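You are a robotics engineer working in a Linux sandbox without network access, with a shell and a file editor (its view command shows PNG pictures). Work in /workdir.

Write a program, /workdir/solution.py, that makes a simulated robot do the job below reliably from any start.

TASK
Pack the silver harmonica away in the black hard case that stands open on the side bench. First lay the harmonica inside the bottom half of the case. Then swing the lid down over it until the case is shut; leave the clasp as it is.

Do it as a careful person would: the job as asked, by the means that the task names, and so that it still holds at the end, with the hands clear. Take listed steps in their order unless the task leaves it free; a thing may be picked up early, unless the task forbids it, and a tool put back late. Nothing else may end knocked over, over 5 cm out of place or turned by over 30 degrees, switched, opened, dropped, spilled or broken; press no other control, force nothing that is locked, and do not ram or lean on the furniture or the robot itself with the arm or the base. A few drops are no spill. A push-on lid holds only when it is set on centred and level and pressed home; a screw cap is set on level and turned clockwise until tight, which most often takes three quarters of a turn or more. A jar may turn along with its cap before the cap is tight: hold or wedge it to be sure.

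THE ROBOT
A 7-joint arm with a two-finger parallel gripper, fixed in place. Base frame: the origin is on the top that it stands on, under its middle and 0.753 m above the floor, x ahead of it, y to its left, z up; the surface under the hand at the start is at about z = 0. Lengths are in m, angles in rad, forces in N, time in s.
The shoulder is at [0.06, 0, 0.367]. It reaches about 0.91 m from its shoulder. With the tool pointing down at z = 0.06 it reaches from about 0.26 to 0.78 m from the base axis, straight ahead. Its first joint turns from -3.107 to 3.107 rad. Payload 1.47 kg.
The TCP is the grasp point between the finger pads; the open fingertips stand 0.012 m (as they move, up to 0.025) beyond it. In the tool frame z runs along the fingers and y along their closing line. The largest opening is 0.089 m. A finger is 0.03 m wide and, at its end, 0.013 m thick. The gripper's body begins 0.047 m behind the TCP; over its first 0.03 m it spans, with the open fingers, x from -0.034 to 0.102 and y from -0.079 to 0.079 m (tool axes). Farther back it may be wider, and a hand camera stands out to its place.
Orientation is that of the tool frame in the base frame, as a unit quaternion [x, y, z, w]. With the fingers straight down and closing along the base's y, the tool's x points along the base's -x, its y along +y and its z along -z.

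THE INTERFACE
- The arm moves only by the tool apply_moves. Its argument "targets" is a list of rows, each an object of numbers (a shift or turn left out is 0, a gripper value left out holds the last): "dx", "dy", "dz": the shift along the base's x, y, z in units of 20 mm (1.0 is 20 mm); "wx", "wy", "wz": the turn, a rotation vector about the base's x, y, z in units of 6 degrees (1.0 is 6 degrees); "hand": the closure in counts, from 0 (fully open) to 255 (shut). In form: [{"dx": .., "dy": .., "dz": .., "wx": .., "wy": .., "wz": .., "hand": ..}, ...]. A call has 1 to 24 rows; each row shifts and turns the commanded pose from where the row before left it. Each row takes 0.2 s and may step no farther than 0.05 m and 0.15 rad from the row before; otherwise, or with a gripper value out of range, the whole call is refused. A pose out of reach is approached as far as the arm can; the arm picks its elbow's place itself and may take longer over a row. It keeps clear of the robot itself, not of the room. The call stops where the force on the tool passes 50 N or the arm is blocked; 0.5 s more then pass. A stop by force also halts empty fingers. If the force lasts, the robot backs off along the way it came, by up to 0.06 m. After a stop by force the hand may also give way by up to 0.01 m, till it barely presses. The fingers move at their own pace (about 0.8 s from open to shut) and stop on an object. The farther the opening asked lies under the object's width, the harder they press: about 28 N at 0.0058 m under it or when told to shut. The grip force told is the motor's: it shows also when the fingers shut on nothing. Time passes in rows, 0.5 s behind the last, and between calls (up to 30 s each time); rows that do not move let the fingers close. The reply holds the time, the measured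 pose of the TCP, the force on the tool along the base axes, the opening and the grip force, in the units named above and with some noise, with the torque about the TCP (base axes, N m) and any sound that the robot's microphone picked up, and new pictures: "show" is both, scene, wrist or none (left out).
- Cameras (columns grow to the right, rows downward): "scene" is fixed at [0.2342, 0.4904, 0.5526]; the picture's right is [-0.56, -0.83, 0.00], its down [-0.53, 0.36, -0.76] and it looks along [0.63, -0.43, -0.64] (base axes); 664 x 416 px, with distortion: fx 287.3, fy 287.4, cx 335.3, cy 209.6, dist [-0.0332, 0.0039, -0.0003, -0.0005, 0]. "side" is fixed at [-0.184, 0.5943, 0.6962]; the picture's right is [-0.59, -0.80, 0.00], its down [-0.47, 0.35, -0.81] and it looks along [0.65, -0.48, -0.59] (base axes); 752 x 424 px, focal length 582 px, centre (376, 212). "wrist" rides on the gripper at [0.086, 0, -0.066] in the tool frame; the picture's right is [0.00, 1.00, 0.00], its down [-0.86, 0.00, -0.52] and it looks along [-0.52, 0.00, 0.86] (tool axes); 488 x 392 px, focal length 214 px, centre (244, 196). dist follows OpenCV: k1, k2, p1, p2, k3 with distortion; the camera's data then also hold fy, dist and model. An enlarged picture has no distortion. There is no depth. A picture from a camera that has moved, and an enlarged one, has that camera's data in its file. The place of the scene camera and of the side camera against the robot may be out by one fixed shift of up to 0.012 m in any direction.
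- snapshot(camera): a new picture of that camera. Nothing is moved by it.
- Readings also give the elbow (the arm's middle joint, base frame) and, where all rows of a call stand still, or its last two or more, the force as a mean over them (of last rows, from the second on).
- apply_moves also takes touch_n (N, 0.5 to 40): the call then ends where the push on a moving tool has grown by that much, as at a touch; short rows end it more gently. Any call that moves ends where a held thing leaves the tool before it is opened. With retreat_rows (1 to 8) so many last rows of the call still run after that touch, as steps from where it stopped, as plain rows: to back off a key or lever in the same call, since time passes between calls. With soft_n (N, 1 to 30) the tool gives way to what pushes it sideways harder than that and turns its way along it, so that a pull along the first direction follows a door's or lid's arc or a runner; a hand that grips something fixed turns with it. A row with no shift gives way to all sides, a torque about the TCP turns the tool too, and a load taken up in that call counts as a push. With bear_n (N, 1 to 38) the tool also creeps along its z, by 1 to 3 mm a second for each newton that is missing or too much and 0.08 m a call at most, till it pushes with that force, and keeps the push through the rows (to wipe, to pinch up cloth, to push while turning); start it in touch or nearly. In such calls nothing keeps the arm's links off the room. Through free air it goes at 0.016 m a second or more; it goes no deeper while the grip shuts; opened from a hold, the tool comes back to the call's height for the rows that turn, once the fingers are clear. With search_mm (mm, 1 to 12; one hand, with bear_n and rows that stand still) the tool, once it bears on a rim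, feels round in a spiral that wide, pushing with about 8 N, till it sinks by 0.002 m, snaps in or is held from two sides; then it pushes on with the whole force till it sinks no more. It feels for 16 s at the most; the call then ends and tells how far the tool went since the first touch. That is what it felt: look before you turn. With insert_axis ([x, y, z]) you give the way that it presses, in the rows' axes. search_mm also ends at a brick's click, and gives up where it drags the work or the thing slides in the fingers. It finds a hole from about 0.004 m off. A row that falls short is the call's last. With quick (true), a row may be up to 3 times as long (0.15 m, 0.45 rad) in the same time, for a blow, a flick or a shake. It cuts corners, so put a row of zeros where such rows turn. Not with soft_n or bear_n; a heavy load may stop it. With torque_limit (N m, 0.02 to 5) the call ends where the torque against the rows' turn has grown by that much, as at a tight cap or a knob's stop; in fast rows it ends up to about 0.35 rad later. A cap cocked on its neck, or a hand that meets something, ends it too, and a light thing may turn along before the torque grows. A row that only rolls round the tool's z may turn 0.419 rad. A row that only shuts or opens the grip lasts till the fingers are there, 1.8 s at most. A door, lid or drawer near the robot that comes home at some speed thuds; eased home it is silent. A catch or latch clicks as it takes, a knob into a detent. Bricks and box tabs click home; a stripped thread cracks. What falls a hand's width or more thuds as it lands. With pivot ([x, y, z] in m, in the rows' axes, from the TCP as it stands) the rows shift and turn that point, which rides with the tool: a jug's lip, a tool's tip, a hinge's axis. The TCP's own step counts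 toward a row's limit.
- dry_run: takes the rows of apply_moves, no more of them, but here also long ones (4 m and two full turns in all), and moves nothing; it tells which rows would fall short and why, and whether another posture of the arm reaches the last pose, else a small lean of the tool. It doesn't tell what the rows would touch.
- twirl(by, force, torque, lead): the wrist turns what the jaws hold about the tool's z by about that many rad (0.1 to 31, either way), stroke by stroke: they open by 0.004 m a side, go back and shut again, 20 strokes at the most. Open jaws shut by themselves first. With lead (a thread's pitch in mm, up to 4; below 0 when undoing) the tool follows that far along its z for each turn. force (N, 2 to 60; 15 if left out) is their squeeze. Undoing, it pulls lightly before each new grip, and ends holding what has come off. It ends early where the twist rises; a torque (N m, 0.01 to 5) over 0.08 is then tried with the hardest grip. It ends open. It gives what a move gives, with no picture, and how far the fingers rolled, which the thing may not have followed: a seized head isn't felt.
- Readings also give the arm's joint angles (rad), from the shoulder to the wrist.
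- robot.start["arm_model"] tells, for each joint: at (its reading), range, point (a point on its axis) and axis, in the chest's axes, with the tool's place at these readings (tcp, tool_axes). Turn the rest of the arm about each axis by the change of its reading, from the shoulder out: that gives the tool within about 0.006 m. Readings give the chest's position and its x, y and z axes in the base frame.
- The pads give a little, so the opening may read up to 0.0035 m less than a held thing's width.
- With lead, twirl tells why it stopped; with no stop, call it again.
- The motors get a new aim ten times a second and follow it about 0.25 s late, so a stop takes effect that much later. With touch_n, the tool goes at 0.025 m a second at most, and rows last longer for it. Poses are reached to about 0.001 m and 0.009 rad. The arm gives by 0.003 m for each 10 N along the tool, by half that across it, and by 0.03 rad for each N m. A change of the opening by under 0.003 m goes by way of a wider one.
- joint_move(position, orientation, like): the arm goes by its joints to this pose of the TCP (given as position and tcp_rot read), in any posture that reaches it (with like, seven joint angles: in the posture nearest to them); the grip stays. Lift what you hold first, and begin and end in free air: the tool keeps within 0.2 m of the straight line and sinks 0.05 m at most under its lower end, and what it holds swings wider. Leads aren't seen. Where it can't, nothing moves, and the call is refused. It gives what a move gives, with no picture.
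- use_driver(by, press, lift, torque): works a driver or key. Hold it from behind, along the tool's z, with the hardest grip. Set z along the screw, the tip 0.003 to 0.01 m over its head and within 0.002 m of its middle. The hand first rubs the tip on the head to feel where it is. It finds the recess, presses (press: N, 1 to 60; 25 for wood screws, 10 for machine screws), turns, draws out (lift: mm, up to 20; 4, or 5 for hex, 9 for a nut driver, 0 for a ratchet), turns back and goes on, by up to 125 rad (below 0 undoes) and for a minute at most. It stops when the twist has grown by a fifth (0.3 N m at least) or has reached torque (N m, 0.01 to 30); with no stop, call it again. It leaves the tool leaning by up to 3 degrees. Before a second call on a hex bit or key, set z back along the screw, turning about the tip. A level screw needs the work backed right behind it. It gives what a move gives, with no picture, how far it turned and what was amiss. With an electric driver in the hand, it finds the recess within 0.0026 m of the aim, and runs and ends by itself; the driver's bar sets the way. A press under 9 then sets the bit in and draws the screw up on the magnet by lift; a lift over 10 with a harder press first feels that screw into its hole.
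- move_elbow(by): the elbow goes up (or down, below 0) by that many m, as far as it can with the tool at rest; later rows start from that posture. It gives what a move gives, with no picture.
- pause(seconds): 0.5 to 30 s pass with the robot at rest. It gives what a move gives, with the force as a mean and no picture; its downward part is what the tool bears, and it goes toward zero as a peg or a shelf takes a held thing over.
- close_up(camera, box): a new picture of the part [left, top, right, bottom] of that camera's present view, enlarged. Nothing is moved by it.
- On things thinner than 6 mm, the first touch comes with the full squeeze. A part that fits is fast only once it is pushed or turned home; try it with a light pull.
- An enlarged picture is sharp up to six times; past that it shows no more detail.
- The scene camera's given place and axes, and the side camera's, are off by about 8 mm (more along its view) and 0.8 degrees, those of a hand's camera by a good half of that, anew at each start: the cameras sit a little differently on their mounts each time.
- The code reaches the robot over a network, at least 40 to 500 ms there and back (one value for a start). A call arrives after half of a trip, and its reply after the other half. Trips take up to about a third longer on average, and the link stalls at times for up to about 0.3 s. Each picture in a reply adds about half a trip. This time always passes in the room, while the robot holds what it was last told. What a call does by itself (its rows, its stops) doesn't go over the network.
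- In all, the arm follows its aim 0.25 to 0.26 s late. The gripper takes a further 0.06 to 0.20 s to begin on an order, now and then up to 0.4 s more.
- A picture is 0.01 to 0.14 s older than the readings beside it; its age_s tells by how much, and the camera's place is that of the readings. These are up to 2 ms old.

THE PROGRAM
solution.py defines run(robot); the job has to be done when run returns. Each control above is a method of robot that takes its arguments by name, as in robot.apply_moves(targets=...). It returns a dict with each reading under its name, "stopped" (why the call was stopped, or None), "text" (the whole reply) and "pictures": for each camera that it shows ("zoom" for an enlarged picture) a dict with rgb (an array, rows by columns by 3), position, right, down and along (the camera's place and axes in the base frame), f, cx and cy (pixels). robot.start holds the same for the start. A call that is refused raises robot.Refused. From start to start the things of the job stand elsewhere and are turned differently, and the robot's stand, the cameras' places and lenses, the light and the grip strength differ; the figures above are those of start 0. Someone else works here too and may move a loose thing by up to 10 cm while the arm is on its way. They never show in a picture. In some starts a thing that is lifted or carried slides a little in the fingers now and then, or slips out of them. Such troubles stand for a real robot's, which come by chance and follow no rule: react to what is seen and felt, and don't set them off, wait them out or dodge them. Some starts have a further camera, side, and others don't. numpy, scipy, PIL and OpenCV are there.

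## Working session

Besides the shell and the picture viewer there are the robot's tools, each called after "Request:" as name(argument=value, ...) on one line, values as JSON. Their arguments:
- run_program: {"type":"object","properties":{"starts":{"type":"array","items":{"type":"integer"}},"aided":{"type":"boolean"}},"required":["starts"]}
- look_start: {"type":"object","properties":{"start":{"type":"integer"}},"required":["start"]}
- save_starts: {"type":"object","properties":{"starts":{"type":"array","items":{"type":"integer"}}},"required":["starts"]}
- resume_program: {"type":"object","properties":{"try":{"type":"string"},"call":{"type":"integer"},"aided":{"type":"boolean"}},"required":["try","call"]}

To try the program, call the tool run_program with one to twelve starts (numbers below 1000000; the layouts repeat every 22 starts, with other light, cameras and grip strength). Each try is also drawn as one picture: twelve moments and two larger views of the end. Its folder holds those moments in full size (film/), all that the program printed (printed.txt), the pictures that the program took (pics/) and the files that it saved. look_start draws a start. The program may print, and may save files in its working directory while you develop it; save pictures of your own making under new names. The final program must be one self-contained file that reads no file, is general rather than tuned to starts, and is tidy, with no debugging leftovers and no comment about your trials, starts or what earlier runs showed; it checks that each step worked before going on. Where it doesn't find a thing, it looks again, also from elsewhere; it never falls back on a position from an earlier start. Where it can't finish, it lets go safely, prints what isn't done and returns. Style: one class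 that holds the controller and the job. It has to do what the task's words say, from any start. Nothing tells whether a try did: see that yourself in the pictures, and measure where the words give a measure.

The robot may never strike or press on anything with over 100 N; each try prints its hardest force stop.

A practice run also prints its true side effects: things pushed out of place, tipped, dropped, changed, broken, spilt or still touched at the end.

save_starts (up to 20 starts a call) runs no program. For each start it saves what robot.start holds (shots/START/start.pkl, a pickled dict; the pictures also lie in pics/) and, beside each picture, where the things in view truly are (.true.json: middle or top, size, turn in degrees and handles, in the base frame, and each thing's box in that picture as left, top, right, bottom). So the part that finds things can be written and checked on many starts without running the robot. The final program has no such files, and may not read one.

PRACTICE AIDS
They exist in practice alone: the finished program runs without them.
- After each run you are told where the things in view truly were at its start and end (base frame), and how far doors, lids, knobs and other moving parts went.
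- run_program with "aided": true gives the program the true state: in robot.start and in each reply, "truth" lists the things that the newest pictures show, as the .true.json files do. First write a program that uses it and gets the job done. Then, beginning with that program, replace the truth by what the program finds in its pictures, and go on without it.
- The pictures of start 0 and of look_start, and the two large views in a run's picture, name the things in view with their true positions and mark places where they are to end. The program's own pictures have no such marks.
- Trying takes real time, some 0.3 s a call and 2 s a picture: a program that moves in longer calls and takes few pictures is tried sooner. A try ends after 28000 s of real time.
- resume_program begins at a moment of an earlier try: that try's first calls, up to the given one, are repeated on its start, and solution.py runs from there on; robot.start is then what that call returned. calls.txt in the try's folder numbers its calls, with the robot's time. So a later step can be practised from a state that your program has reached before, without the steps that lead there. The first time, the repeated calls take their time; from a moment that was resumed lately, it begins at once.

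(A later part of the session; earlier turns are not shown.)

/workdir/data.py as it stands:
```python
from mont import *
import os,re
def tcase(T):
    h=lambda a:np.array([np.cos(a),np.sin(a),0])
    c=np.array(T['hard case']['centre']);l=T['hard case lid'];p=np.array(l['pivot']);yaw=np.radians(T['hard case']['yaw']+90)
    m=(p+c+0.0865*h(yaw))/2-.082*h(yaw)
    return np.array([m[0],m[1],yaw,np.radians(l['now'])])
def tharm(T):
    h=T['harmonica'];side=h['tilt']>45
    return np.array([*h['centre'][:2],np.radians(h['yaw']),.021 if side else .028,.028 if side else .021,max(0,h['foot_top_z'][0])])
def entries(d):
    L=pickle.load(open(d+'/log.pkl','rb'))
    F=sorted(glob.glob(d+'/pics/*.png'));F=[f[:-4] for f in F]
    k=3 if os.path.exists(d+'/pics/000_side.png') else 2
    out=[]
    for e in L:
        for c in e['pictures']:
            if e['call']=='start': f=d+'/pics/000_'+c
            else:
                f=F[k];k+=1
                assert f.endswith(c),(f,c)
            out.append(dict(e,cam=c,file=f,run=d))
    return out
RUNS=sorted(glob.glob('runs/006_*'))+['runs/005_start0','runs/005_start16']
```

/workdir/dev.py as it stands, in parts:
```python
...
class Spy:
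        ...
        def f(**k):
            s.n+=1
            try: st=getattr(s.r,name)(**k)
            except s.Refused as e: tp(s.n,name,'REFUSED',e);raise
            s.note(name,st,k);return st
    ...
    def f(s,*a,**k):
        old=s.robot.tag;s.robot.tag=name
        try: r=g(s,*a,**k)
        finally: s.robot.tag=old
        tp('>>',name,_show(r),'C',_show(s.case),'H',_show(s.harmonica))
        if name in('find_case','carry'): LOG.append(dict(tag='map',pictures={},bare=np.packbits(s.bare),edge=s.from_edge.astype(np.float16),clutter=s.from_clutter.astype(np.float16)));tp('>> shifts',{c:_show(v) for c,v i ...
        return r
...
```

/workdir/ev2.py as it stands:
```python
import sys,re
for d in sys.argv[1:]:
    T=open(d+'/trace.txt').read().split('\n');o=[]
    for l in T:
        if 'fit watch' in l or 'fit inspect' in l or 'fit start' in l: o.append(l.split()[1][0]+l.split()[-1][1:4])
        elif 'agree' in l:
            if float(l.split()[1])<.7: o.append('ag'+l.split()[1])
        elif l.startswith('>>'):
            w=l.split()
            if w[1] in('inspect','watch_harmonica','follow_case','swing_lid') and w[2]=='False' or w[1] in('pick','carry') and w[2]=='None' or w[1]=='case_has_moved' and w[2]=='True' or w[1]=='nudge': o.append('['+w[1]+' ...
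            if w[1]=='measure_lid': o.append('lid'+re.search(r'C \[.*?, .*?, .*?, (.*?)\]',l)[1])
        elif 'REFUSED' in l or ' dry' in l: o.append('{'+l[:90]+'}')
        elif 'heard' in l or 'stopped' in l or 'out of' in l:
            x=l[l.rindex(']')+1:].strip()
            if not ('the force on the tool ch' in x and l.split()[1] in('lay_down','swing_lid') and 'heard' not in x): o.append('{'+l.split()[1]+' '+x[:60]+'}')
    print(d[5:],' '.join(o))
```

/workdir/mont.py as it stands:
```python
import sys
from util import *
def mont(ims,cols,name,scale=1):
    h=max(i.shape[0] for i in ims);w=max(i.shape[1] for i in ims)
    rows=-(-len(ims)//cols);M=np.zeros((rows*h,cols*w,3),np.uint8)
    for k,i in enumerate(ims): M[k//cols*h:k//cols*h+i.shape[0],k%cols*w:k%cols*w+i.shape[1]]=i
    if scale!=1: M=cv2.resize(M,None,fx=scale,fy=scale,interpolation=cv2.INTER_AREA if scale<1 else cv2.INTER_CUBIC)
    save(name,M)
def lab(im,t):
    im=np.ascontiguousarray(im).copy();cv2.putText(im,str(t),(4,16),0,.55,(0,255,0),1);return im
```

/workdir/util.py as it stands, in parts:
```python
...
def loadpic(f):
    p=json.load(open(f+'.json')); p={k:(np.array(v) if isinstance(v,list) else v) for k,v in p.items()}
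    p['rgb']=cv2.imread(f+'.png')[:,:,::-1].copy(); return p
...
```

Request:
run_program(starts=[103,104,105,106,107,108,109,110,111,112])

```text
start 103: the program ran to its end; ended at 131 s after 65 calls; force stops 0; side effects: none; picture: runs/008_start103/film.png
truly, at the start (base frame, m): harmonica middle [0.591, 0.561, 0.011], turned 101.0 degrees; hard case middle [0.4, 0.351, 0.01], turned -126.0 degrees; hard case lid middle [0.482, 0.292, 0.103], turned to 90.0 degrees (shut 0.0, open 110.0); hard case clasp middle [0.321, 0.39, 0.023], slid to 0.016 (shut 0.0, open 0.016)
truly, at the end (base frame, m): harmonica middle [0.402, 0.352, 0.017], turned -81.0 degrees; hard case middle [0.4, 0.351, 0.01], turned -126.0 degrees; hard case lid middle [0.403, 0.35, 0.034], turned to -0.0 degrees (shut 0.0, open 110.0); hard case clasp middle [0.321, 0.39, 0.023], slid to 0.016 (shut 0.0, open 0.016); clap pad middle [0.525, 0.232, 0.035], slid to -0.0 (shut 0.0, open 0.002); hat pad middle [0.561, 0.261, 0.035], slid to -0.0 (shut 0.0, open 0.002); snare pad middle [0.596, 0.29, 0.035], slid to -0.0 (shut 0.0, open 0.002); kick pad middle [0.632, 0.319, 0.035], slid to -0.0 (shut 0.0, open 0.002); record button middle [0.439, 0.112, 0.032], slid to -0.0 (shut 0.0, open 0.002); start button middle [0.56, 0.171, 0.034], slid to -0.0 (shut 0.0, open 0.002); tempo knob middle [0.591, 0.193, 0.039], turned to 135.0 degrees (shut 0.0, open 270.0); drum machine middle [0.601, 0.247, 0.017], turned -141.0 degrees; drum machine power switch middle [0.664, 0.293, 0.035], slid to 0.0 (shut 0.0, open 0.011); play button middle [0.411, 0.071, 0.032], slid to -0.0 (shut 0.0, open 0.002); orange usb stick middle [0.638, 0.409, 0.004], turned -135.0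 degrees; field recorder middle [0.445, 0.078, 0.015], turned -124.0 degrees
truly, parts that move: hard case lid turns from 0 (shut) to 110 (open) degrees: 90 at the start, -0 to 90 on the way, -0 at the end; hard case clasp slides from 0 (shut) to 16 (open) mm: 16 at the start, 16 to 16 on the way, 16 at the end; clap pad slides from 0 (shut) to 2 (open) mm: -0 at the start, -0 to -0 on the way, -0 at the end; hat pad slides from 0 (shut) to 2 (open) mm: -0 at the start, -0 to -0 on the way, -0 at the end; snare pad slides from 0 (shut) to 2 (open) mm: -0 at the start, -0 to -0 on the way, -0 at the end; record button slides from 0 (shut) to 2 (open) mm: -0 at the start, -0 to -0 on the way, -0 at the end; start button slides from 0 (shut) to 2 (open) mm: -0 at the start, -0 to -0 on the way, -0 at the end; tempo knob turns from 0 (shut) to 270 (open) degrees: 135 at the start, 135 to 135 on the way, 135 at the end
The harmonica is in the case, and the lid is shut.

start 104: the program ran to its end; ended at 119 s after 64 calls; force stops 0; side effects: none; picture: runs/008_start104/film.png
truly, at the start (base frame, m): harmonica middle [0.755, -0.085, 0.011], turned 7.0 degrees; hard case middle [0.261, -0.023, 0.01], turned -31.0 degrees; hard case lid middle [0.312, 0.064, 0.103], turned to 90.0 degrees (shut 0.0, open 110.0)
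truly, at the end (base frame, m): harmonica middle [0.267, -0.018, 0.017], turned 104.0 degrees; hard case middle [0.261, -0.023, 0.01], turned -31.0 degrees; hard case lid middle [0.262, -0.02, 0.034], turned to -0.0 degrees (shut 0.0, open 110.0); hard case clasp middle [0.23, -0.106, 0.023], slid to 0.016 (shut 0.0, open 0.016); recorder power switch middle [0.266, -0.209, 0.033], slid to 0.0 (shut 0.0, open 0.011); record button middle [0.29, -0.231, 0.032], slid to -0.0 (shut 0.0, open 0.002); recorder phantom power button middle [0.265, -0.236, 0.032], slid to -0.0 (shut 0.0, open 0.002); clap pad middle [0.435, -0.207, 0.035], slid to -0.0 (shut 0.0, open 0.002); play button middle [0.241, -0.24, 0.032], slid to -0.0 (shut 0.0, open 0.002); hat pad middle [0.481, -0.212, 0.035], slid to -0.0 (shut 0.0, open 0.002); field recorder middle [0.27, -0.26, 0.015], turned -169.0 degrees; start button middle [0.417, -0.276, 0.034], slid to -0.0 (shut 0.0, open 0.002); headphone plug middle [0.133, -0.21, 0.006], turned 0.0 degrees; tempo knob middle [0.454, -0.282, 0.039], turned to 135.0 degrees (shut 0.0, open 270.0); snare pad middle [0.527, -0.217, 0.035], slid to -0.0 (shut 0.0, open 0.002); drum machine middle [0.5, -0.25, 0.017], turned 174.0 degrees
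truly, parts that move: hard case lid turns from 0 (shut) to 110 (open) degrees: 90 at the start, -0 to 90 on the way, -0 at the end; hard case clasp slides from 0 (shut) to 16 (open) mm: 16 at the start, 16 to 16 on the way, 16 at the end; record button slides from 0 (shut) to 2 (open) mm: -0 at the start, -0 to -0 on the way, -0 at the end; clap pad slides from 0 (shut) to 2 (open) mm: -0 at the start, -0 to -0 on the way, -0 at the end; play button slides from 0 (shut) to 2 (open) mm: -0 at the start, -0 to -0 on the way, -0 at the end; hat pad slides from 0 (shut) to 2 (open) mm: -0 at the start, -0 to -0 on the way, -0 at the end; start button slides from 0 (shut) to 2 (open) mm: -0 at the start, -0 to -0 on the way, -0 at the end; tempo knob turns from 0 (shut) to 270 (open) degrees: 135 at the start, 135 to 135 on the way, 135 at the end
The harmonica is in the case, and the lid is shut.

start 105: the program ran to its end; ended at 130 s after 64 calls; force stops 0; side effects: none; picture: runs/008_start105/film.png
truly, at the start (base frame, m): harmonica middle [0.891, -0.032, 0.011], turned -20.0 degrees; hard case middle [0.364, 0.045, 0.01], turned 78.0 degrees; hard case lid middle [0.266, 0.065, 0.103], turned to 90.0 degrees (shut 0.0, open 110.0); play button middle [0.391, -0.24, 0.032], slid to -0.0 (shut 0.0, open 0.002); recorder phantom power button middle [0.415, -0.236, 0.032], slid to -0.0 (shut 0.0, open 0.002); record button middle [0.44, -0.231, 0.032], slid to -0.0 (shut 0.0, open 0.002); field recorder middle [0.42, -0.26, 0.015], turned -169.0 degrees; start button middle [0.567, -0.276, 0.034], slid to -0.0 (shut 0.0, open 0.002); headphone plug middle [0.283, -0.21, 0.006], turned 0.0 degrees; clap pad middle [0.585, -0.207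, 0.035], slid to -0.0 (shut 0.0, open 0.002); tempo knob middle [0.604, -0.282, 0.039], turned to 135.0 degrees (shut 0.0, open 270.0); microphone plug middle [0.474, -0.386, 0.009], turned -30.0 degrees; headphone lead middle [0.22, -0.289, 0.004]; hat pad middle [0.631, -0.212, 0.035], slid to -0.0 (shut 0.0, open 0.002); silver headphones middle [0.219, -0.497, 0.041], turned -180.0 degrees
truly, at the end (base frame, m): harmonica middle [0.358, 0.046, 0.017], turned -133.0 degrees; hard case middle [0.364, 0.045, 0.01], turned 78.0 degrees; hard case lid middle [0.361, 0.045, 0.034], turned to -0.0 degrees (shut 0.0, open 110.0); hard case clasp middle [0.453, 0.043, 0.023], slid to 0.016 (shut 0.0, open 0.016); recorder power switch middle [0.416, -0.209, 0.033], slid to 0.0 (shut 0.0, open 0.011); record button middle [0.44, -0.231, 0.032], slid to -0.0 (shut 0.0, open 0.002); recorder phantom power button middle [0.415, -0.236, 0.032], slid to -0.0 (shut 0.0, open 0.002); play button middle [0.391, -0.24, 0.032], slid to -0.0 (shut 0.0, open 0.002); clap pad middle [0.585, -0.207, 0.035], slid to -0.0 (shut 0.0, open 0.002); headphone plug middle [0.283, -0.21, 0.006], turned 0.0 degrees
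truly, parts that move: hard case lid turns from 0 (shut) to 110 (open) degrees: 90 at the start, -0 to 90 on the way, -0 at the end; play button slides from 0 (shut) to 2 (open) mm: -0 at the start, -0 to -0 on the way, -0 at the end; recorder phantom power button slides from 0 (shut) to 2 (open) mm: -0 at the start, -0 to -0 on the way, -0 at the end; record button slides from 0 (shut) to 2 (open) mm: -0 at the start, -0 to -0 on the way, -0 at the end; start button slides from 0 (shut) to 2 (open) mm: -0 at the start, -0 to -0 on the way, -0 at the end; clap pad slides from 0 (shut) to 2 (open) mm: -0 at the start, -0 to -0 on the way, -0 at the end; tempo knob turns from 0 (shut) to 270 (open) degrees: 135 at the start, 135 to 135 on the way, 135 at the end; hat pad slides from 0 (shut) to 2 (open) mm: -0 at the start, -0 to -0 on the way, -0 at the end
The harmonica is in the case, and the lid is shut.

start 106: the program ran to its end; ended at 184 s after 85 calls; force stops 0; side effects: none; picture: runs/008_start106/film.png
truly, at the start (base frame, m): harmonica middle [0.585, 0.569, 0.011], turned 82.0 degrees; hard case middle [0.273, 0.224, 0.01], turned 130.0 degrees; hard case lid middle [0.196, 0.159, 0.103], turned to 90.0 degrees (shut 0.0, open 110.0); hard case clasp middle [0.33, 0.291, 0.023], slid to 0.016 (shut 0.0, open 0.016)
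truly, at the end (base frame, m): harmonica middle [0.269, 0.217, 0.017], turned -139.0 degrees; hard case middle [0.273, 0.224, 0.01], turned 130.0 degrees; hard case lid middle [0.271, 0.221, 0.034], turned to -0.0 degrees (shut 0.0, open 110.0); hard case clasp middle [0.33, 0.291, 0.023], slid to 0.016 (shut 0.0, open 0.016); clap pad middle [0.489, 0.197, 0.035], slid to -0.0 (shut 0.0, open 0.002); record button middle [0.403, 0.077, 0.032], slid to -0.0 (shut 0.0, open 0.002); recorder phantom power button middle [0.389, 0.056, 0.032], slid to -0.0 (shut 0.0, open 0.002); hat pad middle [0.525, 0.226, 0.035], slid to -0.0 (shut 0.0, open 0.002); play button middle [0.375, 0.036, 0.032], slid to -0.0 (shut 0.0, open 0.002); start button middle [0.525, 0.135, 0.034], slid to -0.0 (shut 0.0, open 0.002); field recorder middle [0.41, 0.043, 0.015], turned -124.0 degrees; snare pad middle [0.561, 0.255, 0.035], slid to -0.0 (shut 0.0, open 0.002); tempo knob middle [0.556, 0.158, 0.039], turned to 135.0 degrees (shut 0.0, open 270.0); drum machine middle [0.566, 0.212, 0.017], turned -141.0 degrees; kick pad middle [0.597, 0.284, 0.035], slid to -0.0 (shut 0.0, open 0.002); headphone plug middle [0.278, -0.019, 0.006], turned 45.0 degrees
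truly, parts that move: hard case lid turns from 0 (shut) to 110 (open) degrees: 90 at the start, -0 to 90 on the way, -0 at the end; hard case clasp slides from 0 (shut) to 16 (open) mm: 16 at the start, 16 to 16 on the way, 16 at the end; clap pad slides from 0 (shut) to 2 (open) mm: -0 at the start, -0 to -0 on the way, -0 at the end; record button slides from 0 (shut) to 2 (open) mm: -0 at the start, -0 to -0 on the way, -0 at the end; hat pad slides from 0 (shut) to 2 (open) mm: -0 at the start, -0 to -0 on the way, -0 at the end; play button slides from 0 (shut) to 2 (open) mm: -0 at the start, -0 to -0 on the way, -0 at the end; snare pad slides from 0 (shut) to 2 (open) mm: -0 at the start, -0 to -0 on the way, -0 at the end; tempo knob turns from 0 (shut) to 270 (open) degrees: 135 at the start, 135 to 135 on the way, 135 at the end
The harmonica is in the case, and the lid is shut.

start 107: the program ran to its end; ended at 169 s after 82 calls; force stops 0; side effects: none; picture: runs/008_start107/film.png
truly, at the start (base frame, m): harmonica middle [0.577, 0.639, 0.011], turned -120.0 degrees; hard case middle [0.293, 0.252, 0.01], turned 63.0 degrees; hard case lid middle [0.203, 0.297, 0.103], turned to 90.0 degrees (shut 0.0, open 110.0); hard case clasp middle [0.377, 0.226, 0.023], slid to 0.016 (shut 0.0, open 0.016); play button middle [0.411, 0.071, 0.032], slid to -0.0 (shut 0.0, open 0.002); record button middle [0.439, 0.113, 0.032], slid to -0.0 (shut 0.0, open 0.002); field recorder middle [0.445, 0.078, 0.015], turned -124.0 degrees; headphone plug middle [0.313, 0.016, 0.006], turned 45.0 degrees; clap pad middle [0.525, 0.232, 0.035], slid to -0.0 (shut 0.0, open 0.002); start button middle [0.56, 0.171, 0.034], slid to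 -0.0 (shut 0.0, open 0.002)
truly, at the end (base frame, m): harmonica middle [0.29, 0.255, 0.017], turned 17.0 degrees; hard case middle [0.293, 0.252, 0.01], turned 63.0 degrees; hard case lid middle [0.29, 0.253, 0.034], turned to -0.0 degrees (shut 0.0, open 110.0); hard case clasp middle [0.377, 0.226, 0.023], slid to 0.016 (shut 0.0, open 0.016); clap pad middle [0.525, 0.232, 0.035], slid to -0.0 (shut 0.0, open 0.002); record button middle [0.439, 0.113, 0.032], slid to -0.0 (shut 0.0, open 0.002); recorder phantom power button middle [0.425, 0.092, 0.032], slid to -0.0 (shut 0.0, open 0.002); play button middle [0.411, 0.071, 0.032], slid to -0.0 (shut 0.0, open 0.002); hat pad middle [0.56, 0.261, 0.035], slid to -0.0 (shut 0.0, open 0.002); field recorder middle [0.445, 0.078, 0.015], turned -124.0 degrees; start button middle [0.56, 0.171, 0.034], slid to -0.0 (shut 0.0, open 0.002); snare pad middle [0.596, 0.29, 0.035], slid to -0.0 (shut 0.0, open 0.002); tempo knob middle [0.591, 0.193, 0.039], turned to 135.0 degrees (shut 0.0, open 270.0); headphone plug middle [0.313, 0.016, 0.006], turned 45.0 degrees; drum machine middle [0.601, 0.248, 0.017], turned -141.0 degrees; kick pad middle [0.632, 0.319, 0.035], slid to -0.0 (shut 0.0, open 0.002)
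truly, parts that move: hard case lid turns from 0 (shut) to 110 (open) degrees: 90 at the start, -0 to 90 on the way, -0 at the end; hard case clasp slides from 0 (shut) to 16 (open) mm: 16 at the start, 16 to 16 on the way, 16 at the end; play button slides from 0 (shut) to 2 (open) mm: -0 at the start, -0 to -0 on the way, -0 at the end; record button slides from 0 (shut) to 2 (open) mm: -0 at the start, -0 to -0 on the way, -0 at the end; clap pad slides from 0 (shut) to 2 (open) mm: -0 at the start, -0 to -0 on the way, -0 at the end; start button slides from 0 (shut) to 2 (open) mm: -0 at the start, -0 to -0 on the way, -0 at the end; hat pad slides from 0 (shut) to 2 (open) mm: -0 at the start, -0 to -0 on the way, -0 at the end; tempo knob turns from 0 (shut) to 270 (open) degrees: 135 at the start, 135 to 135 on the way, 135 at the end
The harmonica is in the case, and the lid is shut.

start 108: the program ran to its end; ended at 191 s after 95 calls; force stops 0; side effects: none; picture: runs/008_start108/film.png
truly, at the start (base frame, m): harmonica middle [0.493, 0.605, 0.011], turned 112.0 degrees; hard case middle [0.259, 0.315, 0.01], turned -146.0 degrees; hard case lid middle [0.316, 0.232, 0.103], turned to 90.0 degrees (shut 0.0, open 110.0); snare pad middle [0.49, 0.255, 0.035], slid to -0.0 (shut 0.0, open 0.002); hat pad middle [0.454, 0.226, 0.035], slid to -0.0 (shut 0.0, open 0.002); kick pad middle [0.526, 0.284, 0.035], slid to -0.0 (shut 0.0, open 0.002); clap pad middle [0.419, 0.197, 0.035], slid to -0.0 (shut 0.0, open 0.002); hard case clasp middle [0.197, 0.378, 0.023], slid to 0.016 (shut 0.0, open 0.016); orange usb stick middle [0.532, 0.373, 0.004], turned -135.0 degrees
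truly, at the end (base frame, m): harmonica middle [0.265, 0.308, 0.017], turned -40.0 degrees; hard case middle [0.259, 0.315, 0.01], turned -146.0 degrees; hard case lid middle [0.316, 0.232, 0.103], turned to 90.0 degrees (shut 0.0, open 110.0); yellow jack plug middle [0.613, 0.405, 0.007], turned -174.0 degrees; orange usb stick middle [0.532, 0.373, 0.004], turned -135.0 degrees; yellow jack plug middle [0.655, 0.448, 0.007], turned 81.0 degrees; kick pad middle [0.526, 0.284, 0.035], slid to -0.0 (shut 0.0, open 0.002); drum machine power switch middle [0.558, 0.258, 0.035], slid to 0.0 (shut 0.0, open 0.011); blue jack plug middle [0.719, 0.511, 0.007], turned -174.0 degrees; snare pad middle [0.49, 0.255, 0.035], slid to -0.0 (shut 0.0, open 0.002); yellow patch lead middle [0.708, 0.353, 0.004]; hat pad middle [0.454, 0.226, 0.035], slid to -0.0 (shut 0.0, open 0.002); blue jack plug middle [0.761, 0.554, 0.007], turned 81.0 degrees; drum machine middle [0.495, 0.212, 0.017], turned -141.0 degrees; clap pad middle [0.419, 0.197, 0.035], slid to -0.0 (shut 0.0, open 0.002); blue patch lead middle [0.814, 0.459, 0.004]
truly, parts that move: hard case lid turns from 0 (shut) to 110 (open) degrees: 90 at the start, 90 to 90 on the way, 90 at the end; snare pad slides from 0 (shut) to 2 (open) mm: -0 at the start, -0 to -0 on the way, -0 at the end; hat pad slides from 0 (shut) to 2 (open) mm: -0 at the start, -0 to -0 on the way, -0 at the end; kick pad slides from 0 (shut) to 2 (open) mm: -0 at the start, -0 to -0 on the way, -0 at the end; clap pad slides from 0 (shut) to 2 (open) mm: -0 at the start, -0 to -0 on the way, -0 at the end; hard case clasp slides from 0 (shut) to 16 (open) mm: 16 at the start, 16 to 16 on the way, 16 at the end; record button slides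 from 0 (shut) to 2 (open) mm: -0 at the start, -0 to -0 on the way, -0 at the end; start button slides from 0 (shut) to 2 (open) mm: -0 at the start, -0 to -0 on the way, -0 at the end
Not done: the harmonica is not in the case, and the lid is not shut (the harmonica was not found).

start 109: the program ran to its end; ended at 129 s after 66 calls; force stops 0; side effects: none; picture: runs/008_start109/film.png
truly, at the start (base frame, m): harmonica middle [0.51, 0.543, 0.011], turned 84.0 degrees; hard case middle [0.289, 0.293, 0.01], turned -95.0 degrees; hard case lid middle [0.39, 0.284, 0.103], turned to 90.0 degrees (shut 0.0, open 110.0); record button middle [0.545, 0.219, 0.032], slid to -0.0 (shut 0.0, open 0.002); play button middle [0.517, 0.177, 0.032], slid to -0.0 (shut 0.0, open 0.002); clap pad middle [0.631, 0.338, 0.035], slid to -0.0 (shut 0.0, open 0.002); hard case clasp middle [0.201, 0.285, 0.023], slid to 0.016 (shut 0.0, open 0.016); field recorder middle [0.552, 0.184, 0.015], turned -124.0 degrees; headphone plug middle [0.419, 0.122, 0.006], turned 45.0 degrees; hat pad middle [0.667, 0.367, 0.035], slid to -0.0 (shut 0.0, open 0.002); start button middle [0.666, 0.277, 0.034], slid to -0.0 (shut 0.0, open 0.002); tempo knob middle [0.697, 0.299, 0.039], turned to 135.0 degrees (shut 0.0, open 270.0); snare pad middle [0.702, 0.396, 0.035], slid to -0.0 (shut 0.0, open 0.002); drum machine middle [0.707, 0.354, 0.017], turned -141.0 degrees
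truly, at the end (base frame, m): harmonica middle [0.283, 0.297, 0.017], turned -50.0 degrees; hard case middle [0.289, 0.293, 0.01], turned -95.0 degrees; hard case lid middle [0.292, 0.293, 0.034], turned to -0.0 degrees (shut 0.0, open 110.0); hard case clasp middle [0.201, 0.285, 0.023], slid to 0.016 (shut 0.0, open 0.016); headphone plug middle [0.419, 0.122, 0.006], turned 45.0 degrees; play button middle [0.517, 0.177, 0.032], slid to -0.0 (shut 0.0, open 0.002); recorder phantom power button middle [0.531, 0.198, 0.032], slid to -0.0 (shut 0.0, open 0.002); record button middle [0.545, 0.219, 0.032], slid to -0.0 (shut 0.0, open 0.002); field recorder middle [0.552, 0.184, 0.015], turned -124.0 degrees
truly, parts that move: hard case lid turns from 0 (shut) to 110 (open) degrees: 90 at the start, -0 to 90 on the way, -0 at the end; record button slides from 0 (shut) to 2 (open) mm: -0 at the start, -0 to -0 on the way, -0 at the end; play button slides from 0 (shut) to 2 (open) mm: -0 at the start, -0 to -0 on the way, -0 at the end; clap pad slides from 0 (shut) to 2 (open) mm: -0 at the start, -0 to -0 on the way, -0 at the end; hard case clasp slides from 0 (shut) to 16 (open) mm: 16 at the start, 16 to 16 on the way, 16 at the end; hat pad slides from 0 (shut) to 2 (open) mm: -0 at the start, -0 to -0 on the way, -0 at the end; start button slides from 0 (shut) to 2 (open) mm: -0 at the start, -0 to -0 on the way, -0 at the end; tempo knob turns from 0 (shut) to 270 (open) degrees: 135 at the start, 135 to 135 on the way, 135 at the end
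The harmonica is in the case, and the lid is shut.

start 110: the program ran to its end; ended at 161 s after 65 calls; force stops 0; side effects: none; picture: runs/008_start110/film.png
truly, at the start (base frame, m): harmonica middle [0.51, 0.437, 0.011], turned -155.0 degrees; hard case middle [0.355, 0.259, 0.01], turned -48.0 degrees; hard case lid middle [0.43, 0.327, 0.103], turned to 90.0 degrees (shut 0.0, open 110.0); hard case clasp middle [0.301, 0.189, 0.023], slid to 0.016 (shut 0.0, open 0.016); clap pad middle [0.489, 0.197, 0.035], slid to -0.0 (shut 0.0, open 0.002); hat pad middle [0.525, 0.226, 0.035], slid to -0.0 (shut 0.0, open 0.002); snare pad middle [0.561, 0.255, 0.035], slid to -0.0 (shut 0.0, open 0.002); recorder power switch middle [0.371, 0.076, 0.033], slid to 0.0 (shut 0.0, open 0.011); record button middle [0.403, 0.077, 0.032], slid to -0.0 (shut 0.0, open 0.002); start button middle [0.525, 0.135, 0.034], slid to -0.0 (shut 0.0, open 0.002); tempo knob middle [0.556, 0.158, 0.039], turned to 135.0 degrees (shut 0.0, open 270.0); kick pad middle [0.597, 0.284, 0.035], slid to -0.0 (shut 0.0, open 0.002); recorder phantom power button middle [0.389, 0.056, 0.032], slid to -0.0 (shut 0.0, open 0.002); drum machine middle [0.566, 0.212, 0.017], turned -141.0 degrees; play button middle [0.375, 0.036, 0.032], slid to -0.0 (shut 0.0, open 0.002); field recorder middle [0.41, 0.043, 0.015], turned -124.0 degrees
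truly, at the end (base frame, m): harmonica middle [0.357, 0.261, 0.017], turned 73.0 degrees; hard case middle [0.355, 0.259, 0.01], turned -48.0 degrees; hard case lid middle [0.357, 0.262, 0.034], turned to -0.0 degrees (shut 0.0, open 110.0); hard case clasp middle [0.301, 0.189, 0.023], slid to 0.016 (shut 0.0, open 0.016); recorder power switch middle [0.371, 0.076, 0.033], slid to 0.0 (shut 0.0, open 0.011); record button middle [0.403, 0.077, 0.032], slid to -0.0 (shut 0.0, open 0.002); clap pad middle [0.489, 0.197, 0.035], slid to -0.0 (shut 0.0, open 0.002); recorder phantom power button middle [0.389, 0.056, 0.032], slid to -0.0 (shut 0.0, open 0.002); play button middle [0.375, 0.036, 0.032], slid to -0.0 (shut 0.0, open 0.002); hat pad middle [0.525, 0.226, 0.035], slid to -0.0 (shut 0.0, open 0.002); field recorder middle [0.41, 0.043, 0.015], turned -124.0 degrees; start button middle [0.525, 0.135, 0.034], slid to -0.0 (shut 0.0, open 0.002); tempo knob middle [0.556, 0.158, 0.039], turned to 135.0 degrees (shut 0.0, open 270.0); snare pad middle [0.561, 0.255, 0.035], slid to -0.0 (shut 0.0, open 0.002); headphone plug middle [0.278, -0.019, 0.006], turned 45.0 degrees; drum machine middle [0.566, 0.212, 0.017], turned -141.0 degrees
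truly, parts that move: hard case lid turns from 0 (shut) to 110 (open) degrees: 90 at the start, -0 to 90 on the way, -0 at the end; hard case clasp slides from 0 (shut) to 16 (open) mm: 16 at the start, 16 to 16 on the way, 16 at the end; clap pad slides from 0 (shut) to 2 (open) mm: -0 at the start, -0 to -0 on the way, -0 at the end; hat pad slides from 0 (shut) to 2 (open) mm: -0 at the start, -0 to -0 on the way, -0 at the end; snare pad slides from 0 (shut) to 2 (open) mm: -0 at the start, -0 to -0 on the way, -0 at the end; recorder power switch slides from 0 (shut) to 11 (open) mm: 0 at the start, 0 to 0 on the way, 0 at the end; record button slides from 0 (shut) to 2 (open) mm: -0 at the start, -0 to -0 on the way, -0 at the end; start button slides from 0 (shut) to 2 (open) mm: -0 at the start, -0 to -0 on the way, -0 at the end
The harmonica is in the case, and the lid is shut.

start 111: the program ran to its end; ended at 165 s after 80 calls; force stops 0; side effects: none; picture: runs/008_start111/film.png
truly, at the start (base frame, m): harmonica middle [0.526, 0.54, 0.011], turned -138.0 degrees; hard case middle [0.198, 0.343, 0.01], turned 52.0 degrees; hard case lid middle [0.118, 0.404, 0.103], turned to 90.0 degrees (shut 0.0, open 110.0); clap pad middle [0.419, 0.197, 0.035], slid to -0.0 (shut 0.0, open 0.002); hat pad middle [0.454, 0.226, 0.035], slid to -0.0 (shut 0.0, open 0.002); snare pad middle [0.49, 0.255, 0.035], slid to -0.0 (shut 0.0, open 0.002); tempo knob middle [0.485, 0.158, 0.039], turned to 135.0 degrees (shut 0.0, open 270.0); start button middle [0.454, 0.135, 0.034], slid to -0.0 (shut 0.0, open 0.002); kick pad middle [0.526, 0.284, 0.035], slid to -0.0 (shut 0.0, open 0.002); hard case clasp middle [0.276, 0.302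, 0.023], slid to 0.016 (shut 0.0, open 0.016); drum machine middle [0.495, 0.212, 0.017], turned -141.0 degrees; record button middle [0.333, 0.077, 0.032], slid to -0.0 (shut 0.0, open 0.002); recorder power switch middle [0.3, 0.076, 0.033], slid to 0.0 (shut 0.0, open 0.011); recorder phantom power button middle [0.319, 0.056, 0.032], slid to -0.0 (shut 0.0, open 0.002); play button middle [0.305, 0.036, 0.032], slid to -0.0 (shut 0.0, open 0.002); orange usb stick middle [0.532, 0.373, 0.004], turned -135.0 degrees
truly, at the end (base frame, m): harmonica middle [0.192, 0.344, 0.017], turned 172.0 degrees; hard case middle [0.198, 0.343, 0.01], turned 52.0 degrees; hard case lid middle [0.195, 0.344, 0.034], turned to -0.0 degrees (shut 0.0, open 110.0); hard case clasp middle [0.276, 0.302, 0.023], slid to 0.016 (shut 0.0, open 0.016); clap pad middle [0.419, 0.197, 0.035], slid to -0.0 (shut 0.0, open 0.002); hat pad middle [0.454, 0.226, 0.035], slid to -0.0 (shut 0.0, open 0.002); record button middle [0.333, 0.077, 0.032], slid to -0.0 (shut 0.0, open 0.002); snare pad middle [0.49, 0.255, 0.035], slid to -0.0 (shut 0.0, open 0.002)
truly, parts that move: hard case lid turns from 0 (shut) to 110 (open) degrees: 90 at the start, -0 to 90 on the way, -0 at the end; clap pad slides from 0 (shut) to 2 (open) mm: -0 at the start, -0 to -0 on the way, -0 at the end; hat pad slides from 0 (shut) to 2 (open) mm: -0 at the start, -0 to -0 on the way, -0 at the end; snare pad slides from 0 (shut) to 2 (open) mm: -0 at the start, -0 to -0 on the way, -0 at the end; tempo knob turns from 0 (shut) to 270 (open) degrees: 135 at the start, 135 to 135 on the way, 135 at the end; start button slides from 0 (shut) to 2 (open) mm: -0 at the start, -0 to -0 on the way, -0 at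 the end; kick pad slides from 0 (shut) to 2 (open) mm: -0 at the start, -0 to -0 on the way, -0 at the end; hard case clasp slides from 0 (shut) to 16 (open) mm: 16 at the start, 16 to 16 on the way, 16 at the end
The harmonica is in the case, and the lid is shut.

start 112: the program ran to its end; ended at 128 s after 66 calls; force stops 0; side effects: none; picture: runs/008_start112/film.png
truly, at the start (base frame, m): harmonica middle [0.554, 0.381, 0.011], turned 59.0 degrees; hard case middle [0.364, 0.305, 0.01], turned -31.0 degrees; hard case lid middle [0.416, 0.392, 0.103], turned to 90.0 degrees (shut 0.0, open 110.0)
truly, at the end (base frame, m): harmonica middle [0.369, 0.308, 0.017], turned -91.0 degrees; hard case middle [0.364, 0.305, 0.01], turned -31.0 degrees; hard case lid middle [0.366, 0.308, 0.034], turned to -0.0 degrees (shut 0.0, open 110.0); hard case clasp middle [0.333, 0.223, 0.023], slid to 0.016 (shut 0.0, open 0.016); recorder power switch middle [0.407, 0.111, 0.033], slid to 0.0 (shut 0.0, open 0.011); record button middle [0.439, 0.113, 0.032], slid to -0.0 (shut 0.0, open 0.002); recorder phantom power button middle [0.425, 0.092, 0.032], slid to -0.0 (shut 0.0, open 0.002); clap pad middle [0.525, 0.232, 0.035], slid to -0.0 (shut 0.0, open 0.002); play button middle [0.411, 0.071, 0.032], slid to -0.0 (shut 0.0, open 0.002); hat pad middle [0.56, 0.261, 0.035], slid to -0.0 (shut 0.0, open 0.002); field recorder middle [0.445, 0.078, 0.015], turned -124.0 degrees; start button middle [0.56, 0.171, 0.034], slid to -0.0 (shut 0.0, open 0.002); tempo knob middle [0.591, 0.193, 0.039], turned to 135.0 degrees (shut 0.0, open 270.0); snare pad middle [0.596, 0.29, 0.035], slid to -0.0 (shut 0.0, open 0.002); headphone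 plug middle [0.313, 0.016, 0.006], turned 45.0 degrees; drum machine middle [0.601, 0.248, 0.017], turned -141.0 degrees
truly, parts that move: hard case lid turns from 0 (shut) to 110 (open) degrees: 90 at the start, -0 to 90 on the way, -0 at the end; hard case clasp slides from 0 (shut) to 16 (open) mm: 16 at the start, 16 to 16 on the way, 16 at the end; recorder power switch slides from 0 (shut) to 11 (open) mm: 0 at the start, 0 to 0 on the way, 0 at the end; record button slides from 0 (shut) to 2 (open) mm: -0 at the start, -0 to -0 on the way, -0 at the end; clap pad slides from 0 (shut) to 2 (open) mm: -0 at the start, -0 to -0 on the way, -0 at the end; recorder phantom power button slides from 0 (shut) to 2 (open) mm: -0 at the start, -0 to -0 on the way, -0 at the end; play button slides from 0 (shut) to 2 (open) mm: -0 at the start, -0 to -0 on the way, -0 at the end; hat pad slides from 0 (shut) to 2 (open) mm: -0 at the start, -0 to -0 on the way, -0 at the end
The harmonica is in the case, and the lid is shut.
```

```bash
cd /workdir && python3 ev2.py runs/008* ; grep -A22 '>> lay_down' runs/008_start108/trace.txt | cut -c1-170 | grep -v ' pic'; python3 maps.py runs/008*; python3 -c "
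from data import *
F=sorted(glob.glob('runs/008_start108/pics/*.png'));print([f.split('/')[-1] for f in F])
k=[i for i,f in enumerate(F) if int(f.split('/')[-1][:3])>38][:6]
mont([lab(loadpic(F[i][:-4])['rgb'],F[i][-13:]) for i in k],3,'m2',.7)
"
```

```text
008_start103 i.99 w.98 w.99 i.98 {swing_lid heard: thud stopped in row 24: the force on the tool changed} lid-0.0085
008_start104 i.98 w.98 w.98 ag0.61 ag0.61 i.95 lid-0.0085
008_start105 i.99 w.99 w.99 i.98 lid-0.0073
008_start106 i.99 w.95 w.96 {carry stopped in row 14: the held thing left the tool; the command} [carry None] i.99 w.98 w.98 i.78 lid-0.1074
008_start107 i.98 w.95 w.12 [watch_harmonica False] [pick None] i.77 w.92 w.95 ag0.67 ag0.67 i.97 lid-0.0552
008_start108 i.93 w.96 w.87 {carry stopped in row 9: the held thing left the tool; the commande} [carry None] i.98 w.98 w.98 ag0.62 ag0.62 i.69 ag0.67 ag0.67 i.64 [inspect False] s.48 s.62 s.46 s.50 s.47 s.66 s.45
008_start109 i.99 w.96 w.97 i.99 lid-0.0378
008_start110 i.97 w.96 w.98 ag0.63 ag0.63 i.95 lid-0.0188
008_start111 i.99 w.98 w.00 [watch_harmonica False] [pick None] i.99 w.98 w.98 i.99 ag0.63 ag0.63 ag0.60 ag0.60 lid-0.0227
008_start112 i.99 w.99 w.99 i.97 lid-0.0088
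>> lay_down None C [0.2649, 0.3078, 5.3207, 1.5504] H [0.2658, 0.3069, 2.0887, 0.028, 0.021, 0.0]
57 start apply t119 [0.2569, 0.3148, 0.0457] F [0.4, -0.1, 0.3] w 0.0457 [1.2, 0.9, 0.3, 1.9, 2.2, -0.9, -0.3]
58 start apply t121 [0.2569, 0.3159, 0.0957] F [1.5, -0.4, 0.3] w 0.0457 [1.1, 0.8, 0.3, 1.9, 2.3, -1.0, -0.4]
59 inspect apply t123 [0.2569, 0.313, 0.2683] F [-0.1, 0.0, -0.3] w 0.0457 [1.0, 0.4, 0.5, 1.9, 2.5, -1.3, -0.7]
60 inspect joint t127 [0.2609, 0.2988, 0.3345] F [-1.1, -0.4, 0.2] w 0.0457 [0.9, -0.5, 0.0, 2.6, 0.0, 0.9, -0.0]
61 inspect apply t129 [0.2603, 0.3001, 0.3354] F [-0.6, 1.2, 0.2] w 0.0457 [0.9, -0.5, 0.0, 2.5, 0.0, 0.9, -0.0]
   agree 0.62 [0.2648, 0.3078, 5.3232, 1.5548]
   agree 0.62 [0.2648, 0.3078, 5.3232, 1.5548]
>> follow_case True C [0.2648, 0.3078, 5.3232, 1.5548] H [0.2658, 0.3069, 2.0887, 0.028, 0.021, 0.0]
   fit sight_harmonica ([0.26, 0.3155, 2.4271, 0.028, 0.021, 0.0065], 0.686)
>> sight_harmonica (([0.26, 0.3155, 2.4271, 0.028, 0.021, 0.0065], 0.686), ([0.4238, 0.2131, 1.0279, 0.028, 0.021, 0.0], 0.527), ([0.4798, 0.2506, 0.1804, 0.028, 0.021, 0
   fit inspect ([0.2595, 0.3147, 2.4546, 0.028, 0.021, 0.0065], 0.698)
64 inspect joint t134 [0.2455, 0.3485, 0.3315] F [0.0, -0.2, 0.3] w 0.0457 [1.1, -0.2, -0.0, 2.3, 0.0, 1.1, -0.9]
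65 inspect apply t135 [0.2454, 0.3483, 0.3315] F [0.8, -0.1, -0.2] w 0.0457 [1.1, -0.3, 0.0, 2.3, -0.0, 1.1, -0.9]
   agree 0.81 [0.2657, 0.3115, 5.3158, 1.5755]
   agree 0.81 [0.2657, 0.3115, 5.3158, 1.5755]
>> follow_case True C [0.2657, 0.3115, 5.3158, 1.5755] H [0.2658, 0.3069, 2.0887, 0.028, 0.021, 0.0]
>> sight_harmonica (([0.2573, 0.3202, 2.4363, 0.028, 0.021, 0.0065], 0.555), ([0.4742, 0.2527, 0.1903, 0.028, 0.021, 0.0], 0.523), ([0.201, 0.4952, 0.1606, 0.028, 0.021, 
67 inspect joint t138 [0.321, 0.3898, 0.3183] F [-0.1, -0.4, 0.5] w 0.0457 [1.0, 0.1, 0.0, 1.9, -0.0, 1.3, 0.0]
68 inspect apply t140 [0.3211, 0.3886, 0.3196] F [0.1, 0.2, 0.5] w 0.0457 [1.0, 0.1, 0.0, 1.9, 0.0, 1.3, 0.0]
['000_scene.png', '000_side.png', '000_wrist.png', '005_wrist.png', '008_wrist.png', '009_scene.png', '010_side.png', '014_wrist.png', '015_zoom.png', '024_wrist.png', '026_wrist.png', '041_wrist.png', '042_zoom.png', '049_wrist.png', '052_wrist.png', '060_scene.png', '061_wrist.png', '062_side.png', '064_scene.png', '065_wrist.png', '066_side.png', '076_wrist.png', '077_zoom.png', '081_wrist.png', '084_wrist.png', '085_zoom.png', '089_wrist.png', '090_zoom.png', '092_zoom.png', '095_wrist.png', '096_zoom.png', '098_zoom.png', '101_wrist.png', '102_zoom.png', '106_wrist.png', '107_zoom.png', '108_zoom.png', '112_wrist.png', '116_wrist.png']
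```

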